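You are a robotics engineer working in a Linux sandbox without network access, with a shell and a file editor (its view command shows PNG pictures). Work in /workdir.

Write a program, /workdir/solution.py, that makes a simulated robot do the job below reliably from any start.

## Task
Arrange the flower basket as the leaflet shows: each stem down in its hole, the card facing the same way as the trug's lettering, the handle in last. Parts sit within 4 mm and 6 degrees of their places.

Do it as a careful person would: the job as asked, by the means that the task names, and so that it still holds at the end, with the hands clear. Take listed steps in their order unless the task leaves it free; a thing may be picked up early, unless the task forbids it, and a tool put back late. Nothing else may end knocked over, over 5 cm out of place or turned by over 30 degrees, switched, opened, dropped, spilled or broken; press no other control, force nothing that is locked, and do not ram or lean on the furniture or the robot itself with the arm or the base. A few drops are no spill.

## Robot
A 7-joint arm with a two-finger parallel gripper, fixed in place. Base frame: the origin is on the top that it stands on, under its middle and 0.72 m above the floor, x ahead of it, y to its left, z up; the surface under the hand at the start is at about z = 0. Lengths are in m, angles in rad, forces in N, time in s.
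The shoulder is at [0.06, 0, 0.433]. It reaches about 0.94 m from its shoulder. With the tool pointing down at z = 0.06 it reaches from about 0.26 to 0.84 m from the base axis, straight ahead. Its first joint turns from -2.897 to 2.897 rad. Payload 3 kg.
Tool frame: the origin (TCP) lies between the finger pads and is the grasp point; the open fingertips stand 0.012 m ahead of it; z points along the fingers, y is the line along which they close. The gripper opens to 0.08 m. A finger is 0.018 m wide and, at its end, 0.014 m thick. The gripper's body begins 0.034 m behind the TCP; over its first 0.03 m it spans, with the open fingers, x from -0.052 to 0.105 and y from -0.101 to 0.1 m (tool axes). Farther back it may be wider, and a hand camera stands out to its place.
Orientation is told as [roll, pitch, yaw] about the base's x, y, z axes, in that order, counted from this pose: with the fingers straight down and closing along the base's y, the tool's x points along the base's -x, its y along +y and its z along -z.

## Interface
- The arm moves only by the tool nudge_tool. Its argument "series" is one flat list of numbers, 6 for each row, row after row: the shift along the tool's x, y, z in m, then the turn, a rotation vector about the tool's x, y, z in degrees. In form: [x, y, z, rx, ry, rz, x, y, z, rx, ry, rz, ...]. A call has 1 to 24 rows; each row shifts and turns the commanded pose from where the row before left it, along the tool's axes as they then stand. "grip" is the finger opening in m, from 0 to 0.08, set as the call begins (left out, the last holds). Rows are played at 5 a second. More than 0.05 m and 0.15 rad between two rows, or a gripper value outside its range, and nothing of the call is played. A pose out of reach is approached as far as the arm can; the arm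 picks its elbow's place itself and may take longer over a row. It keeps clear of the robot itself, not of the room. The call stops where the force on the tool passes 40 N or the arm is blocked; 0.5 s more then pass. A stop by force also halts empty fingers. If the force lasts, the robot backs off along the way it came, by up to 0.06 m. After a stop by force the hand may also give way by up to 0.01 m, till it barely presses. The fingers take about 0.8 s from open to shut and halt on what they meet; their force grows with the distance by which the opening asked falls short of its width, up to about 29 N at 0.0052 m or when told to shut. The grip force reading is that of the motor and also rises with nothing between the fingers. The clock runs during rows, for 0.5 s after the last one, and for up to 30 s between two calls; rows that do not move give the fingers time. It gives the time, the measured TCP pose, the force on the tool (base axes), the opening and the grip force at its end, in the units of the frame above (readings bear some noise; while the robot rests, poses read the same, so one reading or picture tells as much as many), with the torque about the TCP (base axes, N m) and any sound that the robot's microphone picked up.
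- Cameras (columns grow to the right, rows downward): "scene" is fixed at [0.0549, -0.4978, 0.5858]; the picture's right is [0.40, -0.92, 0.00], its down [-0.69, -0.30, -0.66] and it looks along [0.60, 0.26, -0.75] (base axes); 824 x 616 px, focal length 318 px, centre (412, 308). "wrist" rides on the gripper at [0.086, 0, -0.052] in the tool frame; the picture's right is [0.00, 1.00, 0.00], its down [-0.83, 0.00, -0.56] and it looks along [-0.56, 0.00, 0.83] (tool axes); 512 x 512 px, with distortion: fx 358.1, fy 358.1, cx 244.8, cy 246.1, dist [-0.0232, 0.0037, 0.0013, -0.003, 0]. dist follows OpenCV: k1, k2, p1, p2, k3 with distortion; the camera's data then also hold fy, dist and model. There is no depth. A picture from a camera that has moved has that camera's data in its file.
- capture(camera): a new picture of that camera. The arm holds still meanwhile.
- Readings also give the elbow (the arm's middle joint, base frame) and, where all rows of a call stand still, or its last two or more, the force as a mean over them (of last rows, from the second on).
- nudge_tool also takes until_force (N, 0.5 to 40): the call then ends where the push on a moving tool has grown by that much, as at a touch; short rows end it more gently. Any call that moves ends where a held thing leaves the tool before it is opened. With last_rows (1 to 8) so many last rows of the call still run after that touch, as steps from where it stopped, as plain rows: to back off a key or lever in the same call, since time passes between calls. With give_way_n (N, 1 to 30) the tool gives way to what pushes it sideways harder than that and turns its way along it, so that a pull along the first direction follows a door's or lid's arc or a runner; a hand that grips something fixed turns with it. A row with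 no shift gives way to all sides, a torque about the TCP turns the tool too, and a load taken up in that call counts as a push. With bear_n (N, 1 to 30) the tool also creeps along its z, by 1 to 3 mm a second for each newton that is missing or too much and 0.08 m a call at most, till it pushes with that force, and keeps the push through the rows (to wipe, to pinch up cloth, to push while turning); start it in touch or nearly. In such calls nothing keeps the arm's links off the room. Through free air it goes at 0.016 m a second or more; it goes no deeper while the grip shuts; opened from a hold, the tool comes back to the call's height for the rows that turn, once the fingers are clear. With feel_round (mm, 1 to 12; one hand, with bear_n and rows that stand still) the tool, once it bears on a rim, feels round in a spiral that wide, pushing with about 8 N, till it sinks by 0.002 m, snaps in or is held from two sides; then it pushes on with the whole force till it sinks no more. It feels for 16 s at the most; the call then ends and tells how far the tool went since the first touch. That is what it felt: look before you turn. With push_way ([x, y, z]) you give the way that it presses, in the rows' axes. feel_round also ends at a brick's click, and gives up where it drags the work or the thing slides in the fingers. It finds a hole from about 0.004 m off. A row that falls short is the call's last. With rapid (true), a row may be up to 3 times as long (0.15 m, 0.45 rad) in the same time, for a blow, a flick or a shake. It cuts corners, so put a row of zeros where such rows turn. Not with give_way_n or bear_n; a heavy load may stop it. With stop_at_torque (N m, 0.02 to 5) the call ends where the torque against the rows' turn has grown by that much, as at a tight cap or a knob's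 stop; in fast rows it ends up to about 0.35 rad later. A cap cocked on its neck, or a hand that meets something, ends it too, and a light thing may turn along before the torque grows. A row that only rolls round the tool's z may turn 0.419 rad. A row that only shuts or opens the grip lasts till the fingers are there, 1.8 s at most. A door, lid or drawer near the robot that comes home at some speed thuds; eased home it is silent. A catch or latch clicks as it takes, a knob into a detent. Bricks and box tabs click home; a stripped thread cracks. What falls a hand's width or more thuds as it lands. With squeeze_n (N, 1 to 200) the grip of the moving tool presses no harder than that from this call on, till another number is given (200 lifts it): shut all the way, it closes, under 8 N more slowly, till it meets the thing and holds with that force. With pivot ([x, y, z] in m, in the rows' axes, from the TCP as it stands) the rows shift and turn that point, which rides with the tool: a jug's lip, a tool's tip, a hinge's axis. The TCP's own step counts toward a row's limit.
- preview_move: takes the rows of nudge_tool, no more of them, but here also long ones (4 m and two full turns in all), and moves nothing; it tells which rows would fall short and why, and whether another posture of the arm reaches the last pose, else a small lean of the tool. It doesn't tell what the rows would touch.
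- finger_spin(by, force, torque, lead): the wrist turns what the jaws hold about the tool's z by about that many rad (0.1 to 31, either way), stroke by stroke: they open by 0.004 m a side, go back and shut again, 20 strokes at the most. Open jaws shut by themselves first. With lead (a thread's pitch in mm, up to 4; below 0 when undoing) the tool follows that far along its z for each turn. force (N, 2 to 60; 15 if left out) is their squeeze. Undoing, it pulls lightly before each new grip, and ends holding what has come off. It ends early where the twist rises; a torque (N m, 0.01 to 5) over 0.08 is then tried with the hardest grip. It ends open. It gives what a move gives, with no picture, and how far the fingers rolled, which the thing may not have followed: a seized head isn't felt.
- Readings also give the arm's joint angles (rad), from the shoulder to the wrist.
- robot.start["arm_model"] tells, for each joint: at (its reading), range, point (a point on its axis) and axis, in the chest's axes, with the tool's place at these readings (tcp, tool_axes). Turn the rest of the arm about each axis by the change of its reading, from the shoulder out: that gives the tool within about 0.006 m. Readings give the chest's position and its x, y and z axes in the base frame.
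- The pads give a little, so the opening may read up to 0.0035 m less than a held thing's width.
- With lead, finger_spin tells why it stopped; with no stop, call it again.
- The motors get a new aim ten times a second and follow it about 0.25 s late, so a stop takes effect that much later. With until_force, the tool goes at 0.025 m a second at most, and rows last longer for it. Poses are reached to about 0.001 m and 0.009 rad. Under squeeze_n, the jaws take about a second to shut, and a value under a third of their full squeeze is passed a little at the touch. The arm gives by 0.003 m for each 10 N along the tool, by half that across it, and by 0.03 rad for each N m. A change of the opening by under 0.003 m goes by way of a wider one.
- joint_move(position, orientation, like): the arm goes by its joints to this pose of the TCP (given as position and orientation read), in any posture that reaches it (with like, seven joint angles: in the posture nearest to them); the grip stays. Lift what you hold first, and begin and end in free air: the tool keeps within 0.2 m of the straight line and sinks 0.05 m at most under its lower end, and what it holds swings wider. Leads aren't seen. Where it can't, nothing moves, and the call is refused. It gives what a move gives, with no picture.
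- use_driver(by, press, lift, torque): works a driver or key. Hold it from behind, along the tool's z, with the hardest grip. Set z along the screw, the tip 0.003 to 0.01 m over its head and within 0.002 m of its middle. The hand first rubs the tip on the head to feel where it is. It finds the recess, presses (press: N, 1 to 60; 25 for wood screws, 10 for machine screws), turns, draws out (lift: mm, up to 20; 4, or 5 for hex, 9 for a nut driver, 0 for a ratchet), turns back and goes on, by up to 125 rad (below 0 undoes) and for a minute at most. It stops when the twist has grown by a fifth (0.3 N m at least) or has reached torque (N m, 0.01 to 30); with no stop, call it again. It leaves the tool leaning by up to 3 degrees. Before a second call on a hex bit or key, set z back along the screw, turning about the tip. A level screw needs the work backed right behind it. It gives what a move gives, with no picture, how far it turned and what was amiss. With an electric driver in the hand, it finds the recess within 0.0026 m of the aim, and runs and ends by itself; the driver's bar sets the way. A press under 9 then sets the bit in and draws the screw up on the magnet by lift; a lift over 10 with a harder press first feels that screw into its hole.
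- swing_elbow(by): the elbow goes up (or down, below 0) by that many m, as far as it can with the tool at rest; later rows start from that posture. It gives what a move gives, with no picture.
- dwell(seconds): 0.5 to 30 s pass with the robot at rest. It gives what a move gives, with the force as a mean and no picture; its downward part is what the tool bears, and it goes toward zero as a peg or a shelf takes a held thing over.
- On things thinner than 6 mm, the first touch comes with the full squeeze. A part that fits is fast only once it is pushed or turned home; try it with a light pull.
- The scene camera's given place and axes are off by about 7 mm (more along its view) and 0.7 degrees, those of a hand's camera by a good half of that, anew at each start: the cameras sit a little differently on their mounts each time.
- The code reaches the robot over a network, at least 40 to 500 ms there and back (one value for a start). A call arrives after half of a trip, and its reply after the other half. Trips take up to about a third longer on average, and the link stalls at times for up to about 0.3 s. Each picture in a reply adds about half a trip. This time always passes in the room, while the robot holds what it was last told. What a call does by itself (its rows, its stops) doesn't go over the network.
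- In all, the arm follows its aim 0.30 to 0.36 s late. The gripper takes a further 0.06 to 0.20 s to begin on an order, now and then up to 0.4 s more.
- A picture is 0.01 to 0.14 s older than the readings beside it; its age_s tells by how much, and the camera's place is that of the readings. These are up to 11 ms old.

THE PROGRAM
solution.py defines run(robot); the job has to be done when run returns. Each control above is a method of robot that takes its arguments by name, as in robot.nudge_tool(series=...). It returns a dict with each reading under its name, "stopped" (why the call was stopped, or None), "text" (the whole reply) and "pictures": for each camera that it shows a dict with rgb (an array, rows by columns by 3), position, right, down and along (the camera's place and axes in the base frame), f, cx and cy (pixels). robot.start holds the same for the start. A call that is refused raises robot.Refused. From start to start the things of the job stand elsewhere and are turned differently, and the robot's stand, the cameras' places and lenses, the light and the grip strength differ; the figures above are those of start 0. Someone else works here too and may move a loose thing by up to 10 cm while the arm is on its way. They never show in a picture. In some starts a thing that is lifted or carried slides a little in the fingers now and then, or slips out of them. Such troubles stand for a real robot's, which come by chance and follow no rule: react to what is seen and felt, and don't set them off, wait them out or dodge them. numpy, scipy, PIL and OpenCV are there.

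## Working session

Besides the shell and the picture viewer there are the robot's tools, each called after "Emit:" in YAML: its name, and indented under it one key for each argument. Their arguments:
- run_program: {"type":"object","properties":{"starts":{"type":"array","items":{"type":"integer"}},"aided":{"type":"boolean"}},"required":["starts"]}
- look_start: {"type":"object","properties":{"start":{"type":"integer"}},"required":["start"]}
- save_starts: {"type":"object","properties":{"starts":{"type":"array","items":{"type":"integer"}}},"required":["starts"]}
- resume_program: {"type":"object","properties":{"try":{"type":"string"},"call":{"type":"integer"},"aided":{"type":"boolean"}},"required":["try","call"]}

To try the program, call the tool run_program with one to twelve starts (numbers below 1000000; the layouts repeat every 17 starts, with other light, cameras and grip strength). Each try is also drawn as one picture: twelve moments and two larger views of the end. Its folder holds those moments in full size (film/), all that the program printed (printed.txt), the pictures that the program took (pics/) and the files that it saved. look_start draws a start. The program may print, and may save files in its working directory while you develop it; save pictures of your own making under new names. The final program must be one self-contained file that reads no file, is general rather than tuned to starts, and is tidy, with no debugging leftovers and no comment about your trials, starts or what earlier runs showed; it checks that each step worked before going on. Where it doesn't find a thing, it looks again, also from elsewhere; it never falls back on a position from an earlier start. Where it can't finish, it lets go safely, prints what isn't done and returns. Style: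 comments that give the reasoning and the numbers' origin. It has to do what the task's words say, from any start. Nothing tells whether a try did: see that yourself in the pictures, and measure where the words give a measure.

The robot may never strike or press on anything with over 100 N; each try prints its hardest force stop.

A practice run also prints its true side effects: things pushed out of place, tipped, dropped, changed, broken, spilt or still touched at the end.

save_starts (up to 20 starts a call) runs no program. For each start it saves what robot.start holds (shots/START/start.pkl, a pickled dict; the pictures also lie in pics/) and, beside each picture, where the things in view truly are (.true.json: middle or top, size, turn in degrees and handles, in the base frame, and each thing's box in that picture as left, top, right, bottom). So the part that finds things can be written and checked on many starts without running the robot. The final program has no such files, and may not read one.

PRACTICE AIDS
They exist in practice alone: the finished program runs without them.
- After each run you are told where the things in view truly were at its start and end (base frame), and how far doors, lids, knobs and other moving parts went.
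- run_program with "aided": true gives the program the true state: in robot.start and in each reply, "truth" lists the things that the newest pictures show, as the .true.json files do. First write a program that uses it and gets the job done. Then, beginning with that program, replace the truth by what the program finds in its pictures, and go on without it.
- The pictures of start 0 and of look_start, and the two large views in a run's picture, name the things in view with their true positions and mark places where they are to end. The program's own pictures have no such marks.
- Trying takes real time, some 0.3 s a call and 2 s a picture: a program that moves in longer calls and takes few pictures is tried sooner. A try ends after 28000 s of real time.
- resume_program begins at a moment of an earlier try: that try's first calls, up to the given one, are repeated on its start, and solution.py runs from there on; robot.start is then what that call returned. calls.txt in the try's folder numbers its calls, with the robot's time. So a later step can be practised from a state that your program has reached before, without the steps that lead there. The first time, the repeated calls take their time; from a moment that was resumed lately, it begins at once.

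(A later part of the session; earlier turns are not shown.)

```bash
cd /workdir; cat parts/82_basket.py parts/85_plan.py parts/88_gauge.py
```

```text
# ---------------------------------------------------------------------------------------------
# The basket: the leaflet's steps, and whether they are done.
# ---------------------------------------------------------------------------------------------

# A part's place in the trug's frame; how deep it sits there; how far off the middle it still
# goes in, and how far off it still lands on the chamfer; and the push (N) that tells a landing.
Slot = namedtuple("Slot", "name kind place depth play chamfer push")
STEMS = (CARD, *FLOWERS)


def hole(kind, column, row):
    name = f"{kind.name} in hole {column + 3} of the {'back' if row > 0 else 'front'} row"
    place = (column * HOLE_PITCH, row * HOLE_ROW, TRUG_FLOOR + BRICK_TOP - HOLE_DEPTH)
    # A soft head gives way in the fingers, so that its stem slides in from farther off.
    return Slot(name, kind, place, HOLE_DEPTH, 0.0012 if kind is CARD else 0.0025, 0.0042, 5)


# The leaflet: the brick; red, pink, card, pink, red in front; lavender, daisy, sunflower, daisy,
# lavender behind; the handle. Within a row, what is lower or more hemmed in goes first.
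STEPS = (Slot("brick in the trug", BRICK, (0, 0, TRUG_FLOOR), 0.038, 0.0016, 0.0028, 5),
         hole(CARD, 0, -1), hole(PINK_ROSE, -1, -1), hole(PINK_ROSE, 1, -1),
         hole(RED_ROSE, -2, -1), hole(RED_ROSE, 2, -1),
         hole(DAISY, -1, 1), hole(DAISY, 1, 1), hole(SUNFLOWER, 0, 1),
         hole(LAVENDER, -2, 1), hole(LAVENDER, 2, 1),
         Slot("handle in the trug", HANDLE, (0, 0, 0.022), 0.028, 0.0012, 0.004, 6))
# The blocks on the handle board, where the card and the handle can stand to be taken anew.
STANDS = {kind: Slot(f"{kind.name} in its block", kind, place, HOLE_DEPTH, 0.0012, 0.004, 5)
          for kind, place in HOMES.items()}


class Basket:
    def __init__(self, world):
        self.world = world

    def goal(self, slot):
        """A part's frame when it is home. The brick has some play, so its holes go by itself."""
        if slot in STANDS.values():
            return self.world.one(BOARD).frame @ pose(slot.place)
        trug = self.world.one(TRUG).frame
        brick = self.filling(STEPS[0]) if slot.kind in STEMS else None
        if not brick:
            return trug @ pose(slot.place)
        frame = brick.frame if brick.frame[:3, 0] @ trug[:3, 0] > 0 else brick.frame @ HALF_TURN
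        return pose(carry(frame, slot.place - TRUG_FLOOR * UP), trug[:3, :3])

    def goals(self, slot):
        """Frames at which the fingers may let go of a part, and their costs. A stem that is 10 mm
        into its hole drops home by itself, which leaves the hand more room; the card could turn."""
        goal = self.goal(slot)
        frames = goal @ pose(rotation=yaws(15)) if slot is STANDS[CARD] else twins(slot.kind, goal)
        shorts = {0: 0, 0.007: 0.15, 0.014: 0.4} if slot.kind in FLOWERS else {0: 0}
        return (np.concatenate([shifted(frames, short * UP) for short in shorts]),
                np.repeat(list(shorts.values()), len(frames)))

    def filling(self, slot):
        """The thing that is home in a slot, or None. The task allows 4 mm and 6 degrees. A flower
        is judged by its head: in its hole it leans by 4 degrees at most, or 10 mm."""
        goal = self.goal(slot)
        for thing in self.world.all_of(slot.kind):
            if slot.kind in FLOWERS:
                home = thing.upright and norm((thing.anchor - Thing(slot.kind, goal).anchor) * (0.5, 0.5, 1)) < 0.006
            else:
                length, angle = gap_between(thing.frame, twins(slot.kind, goal))
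                home = length[0] < 0.004 and angle.min() < np.radians(5.5)
            if home:
                return thing
        return None

    def undone(self):
        return [slot for slot in STEPS if not self.filling(slot)]

    def loose(self, *kinds):
        home = [self.filling(slot) for slot in STEPS]
        return [thing for thing in self.world.all_of(*kinds) if thing not in home]

    def to_come(self, before=None):
        """The shapes of the parts that are still to be set in, up to a slot."""
        return [Thing(slot.kind, self.goal(slot)).shape()
                for slot in itertools.takewhile(lambda slot: slot is not before, self.undone())]

    def stays(self, pictures):
        """Whether the trug and its brick are where they were; small changes are taken up."""
        world = self.world
        return all(world.stays(thing, pictures) for thing in (world.one(TRUG), self.filling(STEPS[0])) if thing)

    def inspect(self, *things):
        """Looks at parts that have been set in, and measures those that have a way to face."""
        world, place = self.world, self.world.one(TRUG).anchor
        all_views = [world.near_views(thing, 1 if thing.kind in FLOWERS else 2) for thing in things]
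        if not self.stays(showing(world.eyes.pictures, place)[:4]):
            raise Mishap("the trug is no longer where it was", place)
        for thing, views in zip(things, all_views):
            if not world.stays(thing, views):
                world.things.remove(thing)
                raise Mishap(f"the {thing.kind.name} is not in its place", thing.anchor)


# ---------------------------------------------------------------------------------------------
# Holds: the ways in which the fingers can take each kind of thing.
# ---------------------------------------------------------------------------------------------

# In the thing's frame: the tool, and the point that is gripped. Then the width between the shut
# fingers, the opening to come with, and a cost for how much less sure this hold is than the
# best. A rough hold serves only to move a thing aside.
Hold = namedtuple("Hold", "tool point width opening cost rough")


def backed(tools, by):
    return tools @ pose((0, 0, -by))


def hold_at(point, width, opening, cost, lean=0, roll=0, turn=0, depth=0.0, rough=False):
    """A hold on a point that lies depth ahead of the TCP. From above and closing along y, the
    tool is turned about z, rolled about x and then leans about its own y (degrees); a positive
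    lean lowers the camera. The pads end 12 mm ahead of the TCP, so depth costs more and more."""
    turn, roll, lean = np.radians((turn, roll, lean))
    rotation = spin(turn * UP) @ spin((roll, 0, 0)) @ spin((0, -lean, 0)) @ TOOL_DOWN
    return Hold(backed(pose(point, rotation), depth), np.array(point, float), width, opening,
                cost + 8000 * depth ** 2, rough)


def flower_holds(kind, stems, tips):
    """Across the head; across the stem at some heights, and roughly at some near the tip; and on
    the head's rim, with the fingertips just short of the calyx. A rose's round rim slips easily."""
    low, high, radius = kind.drum
    head, holds = (0, 0, (low + high) / 2), []
    for lean, side in itertools.product((0, 20, 35, 45, 55, 65, 75, 90, 105, 120, 135), (1, -1)):
        holds += [hold_at(head, 2 * radius, 2 * radius + spare, 0.004 * lean + 35 * (0.016 - spare),
                          side * lean, depth=depth, rough=lean > 90)
                  for depth in (0, 0.004, 0.008, 0.011)[:3 + (kind is LAVENDER)] for spare in (0.016, 0.008)]
        holds += [hold_at((0, 0, z), 2 * STEM, opening, 0.2 + 0.004 * lean + 35 * (0.02 - opening),
                          side * lean, depth=depth, rough=lean > 105 or z in tips)
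                  for z in (stems + tips) * (lean > 50) for depth in (0.003, 0.008) for opening in (0.02, 0.012)]
    depth, cost = max(0.0195, radius - 0.001), 2.2 if kind in ROSES else 1.6
    return holds + [hold_at(head, high - low, high - low + spare, cost - 8000 * depth ** 2 + 35 * (0.016 - spare),
                            roll=roll, depth=depth, rough=True)
                    for roll in (90, -90) for spare in (0.016, 0.008) if kind is not LAVENDER]


def brick_holds():
    """Across its top edge: the trug's sides come up to 20 mm under that."""
    return [hold_at((x, 0, 0.054), 0.054, opening, 12 * abs(x) + 0.01 * abs(lean) + 30 * (OPEN - opening),
                    lean, depth=depth)
            for x in (0, -0.025, 0.025, -0.05, 0.05, -0.07, 0.07) for depth in (0, 0.007)
            for lean in (0, -12, 12, -24, 24, -36, 36, -50, 50) for opening in (OPEN, 0.066)]


def card_holds():
    """By its edges or by its faces."""
    return [hold_at((0, -0.0013, 0.066), width, width + 0.018, cost + 0.004 * abs(lean), side * lean,
                    turn=turn + half, depth=depth)
            for width, turn, cost in ((0.04, 90, 0), (0.0026, 0, 0.3)) for half in (0, 180)
            for lean in (0, 9, 16, 25, 35, 45, 60, 75) for side in (1, -1) for depth in (0, 0.006, 0.011)]


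def handle_holds():
    """On its wrap. Rolled about the bar, the camera sees past the bar to the far leg."""
    return [hold_at((0, 0, BAR_Z), 2 * WRAP, 0.04, 0.5 * (roll == 0) + 0.008 * abs(roll) + 0.01 * abs(lean),
                    lean, roll, depth=depth)
            for roll in (0, -20, 20, -35, 35, -50, 50, -65, 65, -80, 80, -90, 90)
            for lean in (0, -15, 15, -30, 30) for depth in (0, 0.004, 0.008)]


def self_clear(kind, holds):
    """The holds in which only the pads touch the thing."""
    itself = Obstacles([kind.shape])
    return [hold for hold in holds if itself.hand_gap(hold.tool[None], hand_boxes(hold.opening), 0.001) > -0.001]


HOLDS = {kind: self_clear(kind, holds) for kind, holds in {
    **{rose: flower_holds(rose, (0.034,), (0.014,)) for rose in ROSES},
    DAISY: flower_holds(DAISY, (0.05, 0.072), (0.03,)),
    SUNFLOWER: flower_holds(SUNFLOWER, (0.07, 0.1), (0.04,)), LAVENDER: flower_holds(LAVENDER, (0.07,), ()),
    BRICK: brick_holds(), CARD: card_holds(), HANDLE: handle_holds()}.items()}
# A card that lies flat is too thin to aim at: the fingers stop over its edges and feel for the table.
OVER_FLAT_CARD = [hold_at((0, -0.0013, 0.063), 0.04, 0.054, 0.03 * (90 - lean) - 6000 * depth ** 2, side * lean,
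                          turn=turn, depth=depth)
                  for turn in (90, 270) for lean in (90, 75) for side in (1, -1) for depth in (0.014, 0.017)]


def lies_flat(thing):
    return thing.kind is CARD and abs(thing.frame[2, 1]) > 0.95


def unseen_tip(hold):
    """A cost for holds in which the camera cannot check the tip that is to find a hole: it sees
    from 0 to 69 degrees off the tool's z, and the head hides what lies behind it."""
    eye = carry(hold.tool, (0.086, 0, -0.052))
    x, _, z = -eye @ hold.tool[:3, :3]
    return 0.7 * (not 0.03 < np.arctan2(-x, z) < 1.15 or norm(eye[:2]) < 0.25 * eye[2])


# ---------------------------------------------------------------------------------------------
# Planning: choosing a hold with which a thing can be both picked up and set where it is to go.
# ---------------------------------------------------------------------------------------------

# The tool's poses before, at and after a pick or a setting down, and the posture at the first.
Move = namedtuple("Move", "cost joints stops")
BACK_OFF, HOVER, RELEASE = 0.06, 0.052, 0.009
ROOMY = 0.005  # a gap that costs nothing


def twins(kind, frame):
    """The frames that stand for the same pose of a thing. A flower's begin with y level."""
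    if kind in FLOWERS:
        level, third = across(frame[:3, 2])
        return pose(frame[:3, 3], np.column_stack([-third, level, frame[:3, 2]]) @ yaws(15))
    return frame @ pose(rotation=yaws(360 if kind is CARD else 180))


def narrowest(ways, openings, obstacles, least=0.0):
    """The hand's narrowest gap along each of some ways, up to ROOMY. Once it is under least, the
    rest of a way is left out."""
    gaps, openings = np.full(len(ways[0]), ROOMY), np.broadcast_to(openings, len(ways[0]))
    for opening, way in itertools.product(np.unique(openings), ways):
        left = (gaps > least) & (openings == opening)
        if left.any():
            gaps[left] = np.minimum(gaps[left], obstacles.hand_gap(way[left], hand_boxes(opening), ROOMY))
    return gaps


def tightness(gaps):
    return np.where(gaps > 0, 100 * (ROOMY - gaps), np.inf)


def workable(tools, least=0.0):
    """A quick first test: the shut hand is over the table, the fingers point no more than 20
    degrees upward, and the wrist, 0.21 m behind them, is within the arm's 0.8 m."""
    middles, halves, room = hand_boxes(0.01)
    lowest = tools[:, 2, :3] @ middles.T - np.abs(tools[:, 2, :3]) @ halves.T - room
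    return (tools[:, 2, 3] + lowest.min(1) > least) & (tools[:, 2, 2] < 0.35) \
        & (norm(carry(tools, (0, 0, -0.21)) - (0.06, 0, 0.433)) < 0.795)


def moves(arm, tools, costs, stops_of, obstacles, most):
    """Yields the index and the Move of poses that the arm can work at, the cheaper ones first.
    For an index, stops_of gives the stops with the arm as it is on coming and on going, or None."""
    order = cheapest(costs)[:most]
    for first in range(0, len(order), 40):
        batch = order[first:first + 40]
        joints, strain = arm.reachable(tools[batch], obstacles, effort=0.02)
        for best in cheapest(costs[batch] + strain)[:20]:
            stops, coming, going = stops_of(batch[best])
            if stops is None:
                continue
            ends = [arm.follows(joints[best], [stops[1], end], obstacles) for end in stops[::2]]
            if all(posture is not None and next(each.exits(posture, end, obstacles), None)
                   for each, posture, end in zip((coming, going), ends, stops[::2])):
                yield batch[best], Move(costs[batch[best]] + strain[best], ends[0], stops)


def turned(point, axis, angles):
    """The motions that turn things about a line."""
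    return pose(point, spin(np.multiply.outer(angles, axis))) @ pose(-point)


def grips(thing, rough):
    """Pairs of a hold and the tool's pose for it on a thing where it is, with or without the rough
    ones. Fingers may also come askew, by up to 45 degrees and with a wider opening, at the card's
    faces or, roughly, at a flower that lies. They swing a thin thing into line as they shut."""
    frames, found, is_flower = twins(thing.kind, thing.frame), [], thing.kind in FLOWERS
    for hold in OVER_FLAT_CARD if lies_flat(thing) else HOLDS[thing.kind]:
        if hold.rough and not rough:
            continue
        point, thin = carry(thing.frame, hold.point), hold.width < 0.015
        askew = rough and not thing.upright and hold.opening - hold.width < 0.01 if is_flower \
            else thing.kind is CARD and thin
        for angle in (0, 0.38, -0.38, 0.76, -0.76)[:5 if askew else 1]:
            wider = (0.022 if hold.width < 0.025 else 0.008) * np.tan(abs(angle))
            own = hold._replace(opening=round(hold.opening + wider, 3), cost=hold.cost + 1.5 * abs(angle))
            tools = turned(point, UP, angle) @ frames @ hold.tool
            for frame, tool in zip(*(each[workable(tools, -0.004)] for each in (frames, tools))):
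                found.append((own if thin or not angle else own._replace(tool=inverse(frame) @ tool, rough=True), tool))
    return found


def varied(thing, pairs, obstacles):
    """For a thing in a tight corner: holds that lie between the listed ones, by small random
    changes to those that come nearest to fitting."""
    chance, found = np.random.default_rng(0), []
    tools, openings = np.array([tool for _, tool in pairs]), [hold.opening for hold, _ in pairs]
    gaps = narrowest([tools], openings, obstacles, -1)
    for index in np.argsort([0.003 * hold.cost for hold, _ in pairs] - gaps)[:60]:
        hold, tool = pairs[index]
        is_flower, point = thing.kind in FLOWERS, carry(thing.frame, hold.point)
        for lean, roll, swing, side, depth in chance.uniform(-1, 1, (40, 5)):
            change = turned(carry(inverse(hold.tool), hold.point), (0, 1, 0), 0.13 * lean) \
                @ pose((0.005 * side, 0, 0.002 * depth))
            swung = turned(point, UP, 0.15 * swing * is_flower) \
                @ turned(point, thing.frame[:3, 2], 0.13 * roll * is_flower)
            found.append((hold._replace(tool=hold.tool @ change, cost=hold.cost + 0.2), swung @ tool @ change))
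    return found


def approaches(thing, tools, openings, obstacles):
    """For each pose the direction that the open hand best comes from, and a cost. That is along
    the fingers if it can be; their gap is a slot, so it may also be aslant."""
    itself, costs, comes = Obstacles([thing.shape()]), np.full(len(tools), np.inf), np.zeros((len(tools), 3))
    own = np.flatnonzero(workable(tools))
    own = own[narrowest([tools[own]], openings[own], obstacles) > 0]
    for direction in -np.concatenate([cone(0), cone(0.5, count=8), cone(1.1, count=2)]):
        slant = 0.5 * np.arccos(-direction[2])
        left = own[costs[own] > slant + 0.3]
        come = tools[left, :3, :3] @ direction
        ways = [shifted(tools[left], by * come) for by in (BACK_OFF, 0.02, 0, 0.008, 0.04)]
        cost = tightness(narrowest(ways, openings[left], obstacles)) + slant
        clear = np.flatnonzero(cost < costs[left])
        clear = clear[narrowest([way[clear] for way in ways], openings[left[clear]], itself, -0.001) > -0.001]
        costs[left[clear]], comes[left[clear]] = cost[clear], come[clear]
    return comes, costs


def picks(arm, thing, pairs, obstacles, extra=lambda hold: 0):
    """Yields holds with the Move that picks a thing up in them; extra gives each a further cost."""
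    holds, tools = [hold for hold, _ in pairs], np.reshape([tool for _, tool in pairs], (-1, 4, 4))
    comes, costs = approaches(thing, tools, np.array([hold.opening for hold in holds]), obstacles)
    costs += 1.5 * np.abs(tools[:, 2, 1]) * (not thing.upright)  # best with both fingers equally low
    for index in np.flatnonzero(np.isfinite(costs)):
        costs[index] += holds[index].cost + extra(holds[index])
    touching = min(obstacles.load_gap(thing.frame[None], thing.balls(thing.frame))[0], 0)

    def stops_of(index):
        """What stands in a hole leaves straight up, by 5 mm more than the hole is deep; anything
        else may also leave as the hand came. It may not run into more than it touches now."""
        tool, hold = tools[index], holds[index]
        load = Thing(thing.kind, inverse(hold.tool)).balls(np.eye(4))
        in_hole = thing.upright and thing.kind is not BRICK
        for leave in [0.033 * UP] if in_hole else [0.04 * UP, BACK_OFF * comes[index]]:
            way = shifted(tool, np.linspace(0, 1, 5)[:, None] * leave)
            if leave[2] > 0.01 and obstacles.hand_gap(way, hand_boxes(hold.width)).min() > 0 \
                    and obstacles.load_gap(way, load).min() > touching - 0.003:
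                return ([shifted(tool, BACK_OFF * comes[index]), tool, way[-1]],
                        arm.holding(hold.opening, NO_BALLS), arm.holding(hold.width, load))
        return None, None, None

    for index, move in moves(arm, tools, costs, stops_of, obstacles, 480):
        yield holds[index], move


def setting(goals, grasp, width, obstacles):
    """The tool's poses that bring a thing held at grasp to each of some goals, and their costs."""
    tools = goals @ grasp
    costs, own = np.full(len(tools), np.inf), workable(tools)
    ways = [backed(tools[own], by) for by in (0, 0.015, 0.04)] + [shifted(tools[own], up * UP) for up in (0.02, HOVER)]
    costs[own] = tightness(narrowest(ways, min(width + RELEASE, OPEN), obstacles))
    return tools, costs


def best_setting(arm, kind, goals, costs, grasp, width, obstacles):
    """The Move that sets a thing held at grasp at the best of some goals, or None."""
    tools, tight = setting(goals, grasp, width, obstacles)
    arms = arm.holding(width, Thing(kind, np.eye(4)).balls(grasp)), arm.holding(width + RELEASE, NO_BALLS)

    def stops_of(index):
        return [shifted(tools[index], HOVER * UP), tools[index], backed(tools[index], 0.04)], *arms

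    return next((move for _, move in moves(arm, tools, costs + tight, stops_of, obstacles, 120)), None)


def best_transfer(arm, thing, pairs, goals, costs, obstacles, extra):
    """The cost, the hold and the pick that serve best to bring a thing to one of some goals, or
    None. Of the first three holds that work at both ends it takes the cheapest."""
    rough, settings, found = {}, {}, []

    def at_goal(hold):
        key = hold.tool.tobytes()
        if key not in rough:
            rough[key] = (costs + setting(goals, hold.tool, hold.width, obstacles)[1]).min()
        return rough[key] + extra(hold)

    for hold, pick in itertools.islice(picks(arm, thing, pairs, obstacles, at_goal), 40):
        key = hold.tool.tobytes()
        if key not in settings:
            settings[key] = best_setting(arm, thing.kind, goals, costs, hold.tool, hold.width, obstacles)
            if settings[key]:
                found.append((pick.cost - rough[key] + settings[key].cost, hold, pick))
        if len(found) > 2 or found and pick.cost > found[0][0] + 0.3:
            break
    return min(found, key=lambda each: each[0], default=None)


# ---------------------------------------------------------------------------------------------
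# Gauging: how a thing sits in the fingers. The pads leave it free to slide in their plane and to
# turn about the line between them. The pivot is the gripped point with the tool's axes.
# ---------------------------------------------------------------------------------------------


def gauge_rigid(thing, pivot, picture, fingers):
    """The frame of a held brick, card or handle; its present one if the picture does not tell."""

    def fitted(start, doubts):
        seen = Thing(thing.kind, start)
        match, = fit_outlines([Fit(seen, [picture], doubts, pivot, fingers)], REACHES[2:])
        return match.found + 0.5 * score(thing.kind, seen.frame, [picture]), match.found, seen.frame

    best = fitted(thing.frame, (0.001, 0.0005, 0.001, 0.03, 0.03, 0.03))
    if best[1] < 0.5:
        slides = lattice(np.linspace(-0.012, 0.012, 7), 0, np.linspace(-0.012, 0.012, 7))
        turns = np.linspace(-0.8, 0.8, 65)
        trials = pose(slides[:, None], spin(turns[:, None] * (0, 1, 0))).reshape(-1, 4, 4)
        frames = thing.frame @ pivot @ trials @ inverse(pivot)
        unlikely = (8 * norm(slides)[:, None] + 0.1 * np.abs(turns)).ravel()
        other = fitted(frames[(score(thing.kind, frames, [picture]) - unlikely).argmax()],
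                       (0.003, 0.0005, 0.003, 0.04, 0.08, 0.04))
        note("gauge other", best[:2], other[:2])
        best = other if other[0] > best[0] + 0.3 else best
    note("gauge rigid", best[0], best[1])
    return best[2] if best[1] > 0.25 else thing.frame


def stem_ends(flower, side, picture):
    """Looks along a flower's stem for its tip and its neck. Yields those that show, each as a point
    in the flower's frame, the picture's row that it is at, and how many rows that may be off."""
    stalk, head = flower.kind.parts[:2]
    zs = np.arange(-0.05, 0.14, 0.00025)
    across_it = np.linspace(-0.003, 0.003, 13)[:, None] * side
    pixels = picture.pixels(carry(flower.frame, zs[:, None] * UP)[:, None] + across_it)
    # Glints wash out the stem's colour, but it stays greener than what is on both sides of it.
    red, green, blue = np.log(ndimage.uniform_filter(picture.sample(picture.rgb, pixels), (7, 2, 1)) + 0.02).T
    tint, greens = green - (red + blue) / 2, picture.sample(picture.mask("green"), pixels)
    thin = ramp(tint[6] - np.maximum(tint[1], tint[12]), 0.045, 0.05)
    thick = np.maximum(greens[:, [2, 10]].mean(1), picture.sample(picture.mask(head.colour), pixels[:, 6]))
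    shown = picture.shows(pixels[:, 6])
    off_green = shown & (greens[:, [0, 12]].max(1) < 0.5)
    # Blur puts the tip 0.6 mm farther out, and the round calyx the neck as much farther in.
    for z, signs, clear, length, within, doubt in (
            (-0.0006, thin, off_green, 32, 0.05, 2),
            (stalk.points[:, 2].max() + 0.0006, thick, shown, 16, 0.012, 4)):
        rise = ndimage.correlate1d(signs, np.repeat([-1, 0, 1], (length, 1, length)) / length)
        rise *= ndimage.minimum_filter1d(clear, length) * np.sqrt(np.maximum(1 - ((zs - z) / within) ** 2, 0))
        note("stem end", z, 1000 * (zs[rise.argmax()] - z), rise.max())
        if rise.max() > 0.55:
            yield z * UP, pixels[rise.argmax(), 6, 1], doubt


def gauge_flower(flower, pivot, picture, fingers):
    """The frame of a held flower. In the shut fingers it looks pressed to 55 % of its width. Its
    outline tells how it lies between them, and the ends of its stem how it has slid and turned."""
    flatten = pivot @ np.diag([1, 0.55, 1, 1]) @ inverse(pivot)
    parts = [part._replace(points=carry(flatten, part.points)) for part in flower.kind.parts]
    seen = Thing(replace(flower.kind, parts=parts), flower.frame)
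    fit_outlines([Fit(seen, [picture], (1e-5, 0.0005, 1e-5, 0.03, 1e-5, 0.03), pivot, fingers)], REACHES[2:])
    slides, turns, _ = lattice(np.arange(-0.008, 0.0081, 0.0004), np.arange(-0.5, 0.5, 0.002), 0).T
    trials = pose(slides[:, None] * pivot[2, :3], spin(turns[:, None] * (0, 1, 0)))
    frames = seen.frame @ pivot @ trials @ inverse(pivot)
    # The squeeze pushes a head up to 3 mm along its stem; turns are rare, but may be large.
    costs = 2 * np.log1p((slides / 0.003) ** 2) + 1.5 * np.log1p((turns / 0.015) ** 2)
    for point, row, doubt in stem_ends(seen, seen.frame[:3, :3] @ pivot[:3, 1], picture):
        costs += ((picture.pixels(carry(frames, point))[:, 1] - row) / doubt) ** 2 / 2
    return frames[costs.argmin()]
```

```bash
cd /workdir; cat parts/90_hand.py parts/95_job.py parts/99_run.py
```

```text
# ---------------------------------------------------------------------------------------------
# The hand: picking up, setting in and laying down.
# ---------------------------------------------------------------------------------------------

TOUCH = 4  # N: well over the force reading's noise of 1 N, and harmless to foam and wire


class Feeler:
    """Works out where a hole is from the heights at which a tip lands round it: on the chamfer it
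    lands the deeper the nearer it is. Offsets are along and across the way in which a held thing
    can slide between the pads; the camera measures that way to 2.5 mm, the other to 1 mm."""

    STEP = 0.0004

    def __init__(self, slot):
        self.slot = slot
        self.x, self.y, self.z = np.meshgrid(*(np.arange(-count, count + 1) * self.STEP for count in (25, 12, 15)),
                                             indexing="ij")
        self.odds = (1 + ((self.x / 0.0025) ** 2 + (self.y / 0.001) ** 2 + (self.z / 0.002) ** 2) / 4) ** -3

    def best(self):
        """The offset at which the tip is most likely to go in."""
        odds = ndimage.gaussian_filter(self.odds.sum(2), 0.6 * self.slot.play / self.STEP, mode="constant")
        at = np.unravel_index(odds.argmax(), odds.shape)
        return np.array([self.x[at][0], self.y[at][0]])

    def landed(self, offset, depth):
        off = np.hypot(self.x - offset[0], self.y - offset[1])
        misfit = (np.maximum(self.slot.chamfer - off, 0) + self.z - depth) / 0.0005
        self.odds *= (0.03 + ramp(off, self.slot.play, 0.001)) * (1 + misfit ** 2 / 4) ** -2.5


class Hand:
    """Handles one thing at a time, and raises a Mishap where a step is not as it should be."""

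    def __init__(self, arm, eyes, world):
        self.arm, self.eyes, self.world = arm, eyes, world
        self.hold = self.grasp = None  # grasp: the tool's pose in the held thing's frame
        self.gripped = 0.0             # the width that the fingers read when they took it
        self.doubted = np.zeros(6)     # the two ends of the last thing that seemed to have moved

    def _carry(self, thing, grasp):
        self.world.held, self.grasp = thing, grasp
        own = inverse(grasp) if thing else None
        self.arm.load = Thing(thing.kind, own).balls(np.eye(4)) if thing else NO_BALLS
        self.eyes.held = [carry(own, part.points) for part in thing.kind.parts] if thing else []

    def keep(self):
        """Makes sure that the held thing is still between the fingers."""
        if self.world.held and self.arm.width < 0.3 * self.gripped:
            name = self.world.held.kind.name
            self._carry(None, None)
            raise Mishap(f"the {name} slipped out", self.arm.tool[:3, 3])

    def _go(self, joints, stops):
        """Goes to the first of some stops, in a posture from which the arm can follow the rest."""
        for _ in range(3):
            legs = self.arm.route(joints, stops[0], self.world.obstacles(), stops[1:])
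            arrived = legs is not None and self.arm.travel(legs, self.world.obstacles())
            self.keep()
            if arrived:
                return
            self.arm.withdraw(self.world.obstacles(), 0.2)
            self.keep()
        raise Mishap("the arm found no way")

    # -- Picking up ----------------------------------------------------------------------------

    def _check(self, thing):
        """Makes sure that a thing has not been moved. One picture may mislead, so it is overruled
        if a search has since found the thing at the same place again."""
        ends = np.append(thing.frame[:3, 3], thing.anchor)
        if not self.world.stays(thing, [self.eyes.snap()]) and norm(ends - self.doubted) > 0.005:
            self.doubted = ends
            self.world.things.remove(thing)
            raise Mishap(f"the {thing.kind.name} is no longer where it was", thing.anchor)

    def pick(self, thing, hold, move):
        arm, world, name = self.arm, self.world, thing.kind.name
        arm.withdraw(world.obstacles())
        arm.grip(hold.opening)
        self._go(move.joints, move.stops)
        planned = thing.frame
        self._check(thing)
        before, at, after = thing.frame @ inverse(planned) @ np.array(move.stops)
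        self.eyes.pictures.clear()
        if arm.line(before, shifted(at, 0.2 * (before - at)[:3, 3]), step=0.005, rest=0, until_force=TOUCH):
            arm.line(at, step=0.0025, until_force=TOUCH)
        reached = gap_between(at, arm.tool)[0] < 0.004
        if reached and lies_flat(thing) and not arm.stopped:
            arm.shift(-0.01 * UP, step=0.0005, until_force=TOUCH)
        off = inverse(at) @ arm.tool
        note("reached", thing, np.round(1000 * off[:3, 3], 1), arm.force)
        # The pads give by up to 3.5 mm, and a chenille head squeezes to under half its width.
        if not reached or not 0.2 * hold.width < arm.grip(0) < hold.width + 0.003:
            note("no grip", arm.width)
            arm.grip(hold.opening)
            arm.line(before, step=0.01)
            world.things.remove(thing)
            raise Mishap(f"the fingers did not get the {name}", thing.anchor)
        note("gripped", arm.width, hold.width)
        world.things.remove(thing)
        self.hold, self.gripped = hold, arm.width
        self._carry(thing, hold.tool @ pose(off[:3, 3] * (1, 0, 1)))  # the fingers centre it
        free = arm.line(shifted(arm.aim, (after - at)[:3, 3]), step=0.004, until_force=3 * TOUCH)
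        self.keep()
        if not free:
            self.let_go(arm.tool @ inverse(self.grasp))
            raise Mishap(f"the {name} did not come free", thing.anchor)
        arm.withdraw(world.obstacles())
        self.keep()

    def _gauge(self):
        """Takes a picture, and measures in it how the held thing sits."""
        arm, picture = self.arm, self.eyes.shoot()
        thing = Thing(self.world.held.kind, arm.tool @ inverse(self.grasp))
        middles, halves, _ = hand_boxes(arm.width, body=False)
        fingers = Obstacles([Shape(list(zip(arm.tool @ pose(middles), halves)))])
        gauge = gauge_flower if thing.kind in FLOWERS else gauge_rigid
        pivot = pose(self.hold.point, self.grasp[:3, :3])
        frame = gauge(thing, pivot, picture, fingers)
        change = inverse(thing.frame @ pivot) @ frame @ pivot
        note("gauge", thing, Thing(thing.kind, frame), np.round(1000 * change[:3, 3], 1), np.round(np.degrees(turn_of(change[:3, :3])), 1), arm.width)
        self._carry(self.world.held, inverse(frame) @ arm.tool)
        self.eyes.keep(picture)

    # -- Setting down --------------------------------------------------------------------------

    def let_go(self, frame):
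        """Opens the fingers just enough, and draws them back; the thing is then taken to be at frame."""
        arm, thing = self.arm, self.world.held
        arm.grip(self.hold.width + RELEASE)
        self._carry(None, None)
        arm.line(backed(arm.aim, 0.04), step=0.008, until_force=2 * TOUCH)
        thing.frame = frame
        self.world.things.append(thing)
        self.eyes.pictures.clear()

    def _plan(self, goals, costs):
        move = best_setting(self.arm, self.world.held.kind, goals, costs, self.grasp, self.hold.width,
                            self.world.obstacles())
        if move is None:
            raise Mishap(f"there is no room to set the {self.world.held.kind.name} down as it is held")
        return move

    def _show(self, move):
        """Gauges the held thing close to where it is to go, with none of the other things behind
        its lower end and, if that can be, with the trug in view."""
        arm, hover, kind = self.arm, move.stops[0], self.world.held.kind
        obstacles, screens = self.world.obstacles(), self.world.screens()
        offsets = np.concatenate([length * cone(0, 0.6, 1.1, count=8) for length in (0.04, 0.08, 0.13)])
        tools = shifted(hover, offsets)
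        gaps = np.minimum(obstacles.hand_gap(tools, hand_boxes(arm.width)), obstacles.load_gap(tools, arm.load))
        costs = np.where(gaps > 0.008, 4 * norm(offsets) + 20 * np.maximum(0.03 - gaps, 0), np.inf)
        probes = lattice(0, 0, np.linspace(-0.015, 0.03, 10)) if kind in STEMS else kind.marks[-1][1]
        trug = carry(self.world.one(TRUG).frame, TRUG.marks[0][1])
        for index in np.flatnonzero(np.isfinite(costs)):
            points, eye = carry(tools[index] @ inverse(self.grasp), probes), carry(tools[index], self.eyes.mount[:3, 3])
            behind = points + np.geomspace(0.01, 0.5, 30)[:, None, None] * unit(points - eye)
            costs[index] += 3 * (screens.point_gap(behind).min(0) < 0.005).mean() \
                - (2 if kind is BRICK else 0.5) * self.eyes.in_view(tools[index], trug)
        for index in cheapest(costs)[:8]:
            joints = arm.follows(move.joints, [hover, tools[index]], obstacles)
            if joints is not None:
                self._go(joints, [tools[index], *move.stops])
                break
        self.eyes.pictures.clear()
        self._gauge()

    def set_in(self, basket, slot):
        """Brings the held thing over a slot, feels it in, and lets go. If the basket seems to have
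        moved, or the thing does not go in, it takes a closer look and tries again."""
        for attempt in range(3):
            if attempt:
                self.world.review(basket.goal(slot)[:3, 3])
                self.keep()
            self._show(self._plan(*basket.goals(slot)))
            move = self._plan(*basket.goals(slot))
            self._go(move.joints, move.stops)
            own = inverse(basket.goal(slot)) @ move.stops[1] @ inverse(self.grasp)
            self.eyes.snap()
            if (basket.stays(self.eyes.pictures) or attempt) and self._feel_in(slot, basket.goal(slot) @ own, own[2, 3]):
                return self.let_go(basket.goal(slot) @ shifted(own, -own[2, 3] * UP))
        raise Mishap(f"the {slot.kind.name} did not go into its place")

    def _feel_in(self, slot, goal, short):
        """Lowers the held thing to a goal that is short of home; tells whether it went in. Where
        it lands on the rim, it is lifted and tried where the hole is then likeliest."""
        arm, feeler, tip = self.arm, Feeler(slot), inverse(self.grasp)[:3, 3]
        along, mouth = across(arm.tool[:3, 1])[0], goal[:3, 3] + (slot.depth - short) * UP
        axes = np.array([along, np.cross(UP, along), -UP])
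        clear = 0.005
        for _ in range(6):
            above = shifted(goal @ self.grasp, feeler.best() @ axes[:2] + (slot.depth - short + clear) * UP)
            if arm.line(above, step=0.005, until_force=slot.push):
                arm.trim(above, tip)
                note("above", Thing(slot.kind, arm.tool @ inverse(self.grasp)))
                if arm.line(shifted(arm.aim, -(clear + 0.006) * UP), step=0.001, rest=0, until_force=slot.push):
                    arm.line(shifted(arm.aim, -(slot.depth - short - 0.006) * UP), step=0.002, until_force=slot.push)
            self.keep()
            *offset, depth = axes @ (carry(arm.tool, tip) - mouth)
            note("felt", Thing(slot.kind, arm.tool @ inverse(self.grasp)), np.round(1000 * np.array(offset), 1), "depth", 1000 * depth, "of", slot.depth - short, arm.force)
            # The chamfers end 4 mm down, and the height in the fingers is good to about 3 mm.
            if depth > (0.009 if slot.kind in STEMS else slot.depth - 0.008):
                return True
            if depth < -0.008:
                break  # something else is in the way
            feeler.landed(offset, depth)
            clear = max(0.003, 0.003 - depth)
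            arm.shift((clear + depth) * UP, step=0.005, rest=0)
        arm.shift(0.02 * UP, step=0.01)
        return False

    def put_down(self, goals, costs):
        """Sets the held thing on the table at the best of some goals, and finds how it came to rest."""
        arm, world, thing = self.arm, self.world, self.world.held
        move = self._plan(goals, costs)
        self._go(move.joints, move.stops)
        if arm.line(shifted(move.stops[1], 0.008 * UP), step=0.005, until_force=TOUCH):
            arm.line(move.stops[1], step=0.001, until_force=TOUCH)
        self.keep()
        self.let_go(move.stops[1] @ inverse(self.grasp))
        if not world.confirm(thing):
            world.things.remove(thing)
            raise Mishap(f"the {thing.kind.name} is not where it was put", thing.anchor)


# ---------------------------------------------------------------------------------------------
# The job: which part goes next, and what has to be moved first.
# ---------------------------------------------------------------------------------------------

EASY = 2.2  # a transfer that costs more is so awkward that laying the flower down anew is safer
TRIES = 10  # for each of the leaflet's places
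DROP = 0.008  # where the fingers would touch the table first, they let go of a flower this high


def resting(kind, yaw):
    """How a flower comes to lie on the table, with its head over the origin."""
    return lying(kind, np.zeros(3), yaw, tip_floor=None if kind in ROSES else 0)


class Job:
    def __init__(self, robot):
        self.arm = Arm(robot)
        self.eyes = Eyes(robot, self.arm)
        self.world = World(self.arm, self.eyes)
        self.basket, self.hand = Basket(self.world), Hand(self.arm, self.eyes, self.world)
        self.laid = Counter()  # how often each flower has been laid down anew
        self.failed = []       # the tool's poses in the picks that went wrong

    # -- Choosing ------------------------------------------------------------------------------

    def grips(self, thing, rough):
        """The grips of a thing. One failure may be chance; with more, grips like it cost much more."""
        pairs = grips(thing, rough)
        tools, counts = np.reshape([tool for _, tool in pairs], (-1, 4, 4)), np.zeros(len(pairs))
        for failed in self.failed * bool(pairs):
            length, angle = gap_between(failed, tools)
            counts += (length < 0.03) & (angle < 0.3)
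        return [(hold._replace(cost=hold.cost + 0.3 * count ** 2), tool) for (hold, tool), count in zip(pairs, counts)]

    def transfer(self, thing, slot, vary=False):
        """The cost, the hold and the pick that bring a thing straight to a slot, or None."""
        obstacles, pairs = self.world.obstacles(thing), self.grips(thing, rough=False)
        if vary and pairs:
            pairs = varied(thing, pairs, obstacles)
        return pairs and best_transfer(self.arm, thing, pairs, *self.basket.goals(slot), obstacles,
                                       lambda hold: unseen_tip(hold) * (thing.kind in STEMS))

    def any_pick(self, thing, obstacles, to_lay=False):
        """A hold and a pick, however rough, that get a thing off its place, or None; if asked,
        one in which the hand stays over the table as it lays the thing down."""
        pairs = self.grips(thing, rough=True)
        if to_lay:
            frames = twins(thing.kind, shifted(resting(thing.kind, 0), (0.5, 0, DROP)))
            pairs = [(hold, tool) for hold, tool in pairs if workable(frames @ hold.tool, 0.001).any()]
        return pairs and (next(picks(self.arm, thing, pairs, obstacles), None)
                          or next(picks(self.arm, thing, varied(thing, pairs, obstacles), obstacles), None))

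    def resting_places(self, kind, avoid=()):
        """Frames in which a flower can be laid on free table and be taken again with a good hold,
        and their costs. Only the table between the base and the things is sure to be there."""
        world, axes = self.world, self.world.one(LEAFLET).frame
        known = carry(inverse(axes), np.vstack([np.zeros(3)] + [thing.points for thing in world.things]))
        low, high = known.min(0)[:2] + 0.02, known.max(0)[:2] - 0.02
        spots = carry(axes, lattice(*(np.arange(a, b, 0.025) for a, b in zip(low, high)), 0))
        obstacles = Obstacles(world.obstacles().shapes + self.basket.to_come())
        around = Obstacles(obstacles.shapes[1:])  # all but the table
        spots = spots[(around.point_gap(spots + 0.01 * UP) > 0.035) & (np.abs(norm(spots) - 0.55) < 0.27)]
        balls = Thing(kind, np.eye(4)).balls(np.eye(4))[::3]
        usual = hold_at(np.mean(kind.drum[:2]) * UP, 0, 2 * kind.drum[2] + 0.016, 0, lean=45)
        goals, goal_costs = [], []
        # The hold decides which headings the arm can serve, so each heading offers its best places.
        for yaw in np.arange(12) * np.pi / 6:
            frames = shifted(resting(kind, yaw), spots)
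            tips = carry(inverse(axes), frames[:, :3, 3])[:, :2]
            frames = frames[((tips > low) & (tips < high)).all(1)]
            tools, free = frames @ usual.tool, around.load_gap(frames, balls)
            gaps = np.minimum(*(around.hand_gap(backed(tools, by), hand_boxes(usual.opening)) for by in (0, BACK_OFF)))
            costs = np.where((free > 0.015) & (gaps > 0.008), 15 * (0.06 - free) + 20 * np.maximum(0.03 - gaps, 0), np.inf)
            for place in avoid:
                costs += 10 * np.maximum(0.3 - norm((frames[:, :3, 3] - place)[:, :2]), 0)
            own = cheapest(costs)[:75:3]
            costs = costs[own] + (self.arm.reachable(tools[own], obstacles, effort=0)[1] if len(own) else 0)
            for best, (height, extra) in itertools.product(cheapest(costs)[:4], ((0.001, 0), (DROP, 1))):
                goals += list(twins(kind, shifted(frames[own[best]], height * UP)))
                goal_costs += [costs[best] + extra] * (len(goals) - len(goal_costs))
        return np.reshape(goals, (-1, 4, 4)), np.array(goal_costs)

    # -- Doing ---------------------------------------------------------------------------------

    @contextlib.contextmanager
    def holding(self, thing, hold, move):
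        """Picks a thing up; the pick counts as failed unless all that follows it goes well."""
        self.failed.append(move.stops[1])
        self.hand.pick(thing, hold, move)
        yield
        self.failed.pop()

    def lay_anew(self, thing, avoid=(), depth=0):
        """Moves a flower to free table, and before it one that is in its way; tells whether it could."""
        found = self.any_pick(thing, self.world.obstacles(thing), to_lay=True)
        if found:
            note("LAY ANEW", thing, nm(found[0]), found[1].cost)
            with self.holding(thing, *found):
                self.hand.put_down(*self.resting_places(thing.kind, avoid))
            self.laid[thing] += 1
            return True
        return depth < 2 and self.make_way(thing, avoid, depth)

    def make_way(self, thing, avoid=(), depth=0):
        """Moves the nearest flower without which a thing can be picked up; tells whether it could."""
        near = sorted((other for other in self.basket.loose(*FLOWERS)
                       if other is not thing and norm(other.middle - thing.middle) < 0.3),
                      key=lambda other: norm(other.middle - thing.middle))
        for group in [[other] for other in near[:4]] + [near]:
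            if group and self.any_pick(thing, self.world.obstacles(thing, *group)):
                return any(self.lay_anew(other, (*avoid, thing.middle), depth + 1) for other in group)
        return False

    def save_hemmed_in(self):
        """Moves the flowers that the growing basket would put out of reach."""
        world, basket = self.world, self.basket
        for thing in basket.loose(*FLOWERS):
            if not self.laid[thing] and Obstacles([world.one(TRUG).shape()]).point_gap(thing.points).min() < 0.2:
                last = [slot for slot in STEPS if slot.kind is thing.kind][-1]
                now = world.obstacles(thing)
                if not self.any_pick(thing, Obstacles(now.shapes + basket.to_come(last))) and self.any_pick(thing, now):
                    self.lay_anew(thing)

    def advance(self, slot):
        """Fills a slot, or does one thing that brings that nearer."""
        world, loose = self.world, self.basket.loose(slot.kind)
        if not loose:
            raise Mishap(f"no {slot.kind.name} was found", world.one(TRUG).anchor)
        # A fallen card or handle may have to go by way of its block.
        fallen = slot.kind in STANDS and not loose[0].upright
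        for goal, vary in itertools.product([slot, STANDS[slot.kind]] if fallen else [slot], (False, True)):
            plans = [(*plan, thing) for thing in loose for plan in [self.transfer(thing, goal, vary)] if plan]
            cost, hold, pick, thing = min(plans, key=lambda plan: plan[0], default=(np.inf, None, None, None))
            note("PLAN", goal.name, cost, thing, hold and nm(hold))
            if cost > EASY and slot.kind in FLOWERS and not (thing and self.laid[thing]) \
                    and any(self.lay_anew(each) for each in sorted(loose, key=self.laid.__getitem__)):
                return
            if plans:
                with self.holding(thing, hold, pick):
                    self.hand.set_in(self.basket, goal)
                return self.basket.inspect(thing)
        if not any(self.make_way(thing) for thing in loose):
            raise Mishap(f"the {slot.kind.name} is out of the hand's reach", loose[0].anchor)

    def empty_hand(self):
        """Puts back what a mishap has left in the hand."""
        self.hand.keep()
        thing = self.world.held
        if thing and thing.kind in STANDS:
            self.hand.set_in(self.basket, STANDS[thing.kind])
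        elif thing:
            back = twins(thing.kind, thing.frame)
            goals, costs = self.resting_places(thing.kind) if thing.kind in FLOWERS else (back[:0], [])
            self.hand.put_down(np.concatenate([goals, back]), np.append(costs, [10] * len(back)))

    def build(self):
        """Takes the leaflet's steps in their order; a part that has come out again goes back first."""
        tries, checked, places, begun = Counter(), None, (), False
        while True:
            try:
                for place in places:
                    self.world.review(place)
                places, undone = (), self.basket.undone()
                tries[tuple(undone[:1])] += 1
                if max(tries.values()) > TRIES:
                    raise Trouble("a step failed too often")
                self.empty_hand()
                if not begun:
                    self.save_hemmed_in()
                    begun = True
                # The whole basket is checked before the handle closes it, and again at the end.
                if len(undone) < 2 and checked != undone:
                    checked = undone
                    self.basket.inspect(*[self.basket.filling(each) for each in STEPS if each not in undone])
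                elif undone:
                    self.advance(undone[0])
                else:
                    return
            except Mishap as mishap:
                print(f"Trying again: {mishap}.")
                note("MISHAP", mishap)
                places = mishap.places

    def finish(self):
        """Leaves the hand empty and clear of everything."""
        for _ in range(2):
            with contextlib.suppress(Mishap, Trouble):
                self.empty_hand()
        if self.world.held:  # with no better place for it, it goes down till it touches
            self.arm.shift(-self.arm.lowest(self.arm.aim) * UP, step=0.005, until_force=TOUCH)
            self.hand.let_go(self.arm.tool @ inverse(self.hand.grasp))
        self.arm.withdraw(self.world.obstacles(), 0.25)


def run(robot):
    job = Job(robot)
    try:
        job.world.survey()
        job.build()
    except (Trouble, robot.Refused) as trouble:
        print(f"Giving up: {trouble}.")
    finally:
        job.finish()
    undone = job.basket.undone() if job.world.all_of(TRUG) else STEPS
    print("Not done: " + "; ".join(slot.name for slot in undone) if undone else "The basket is arranged.")
```

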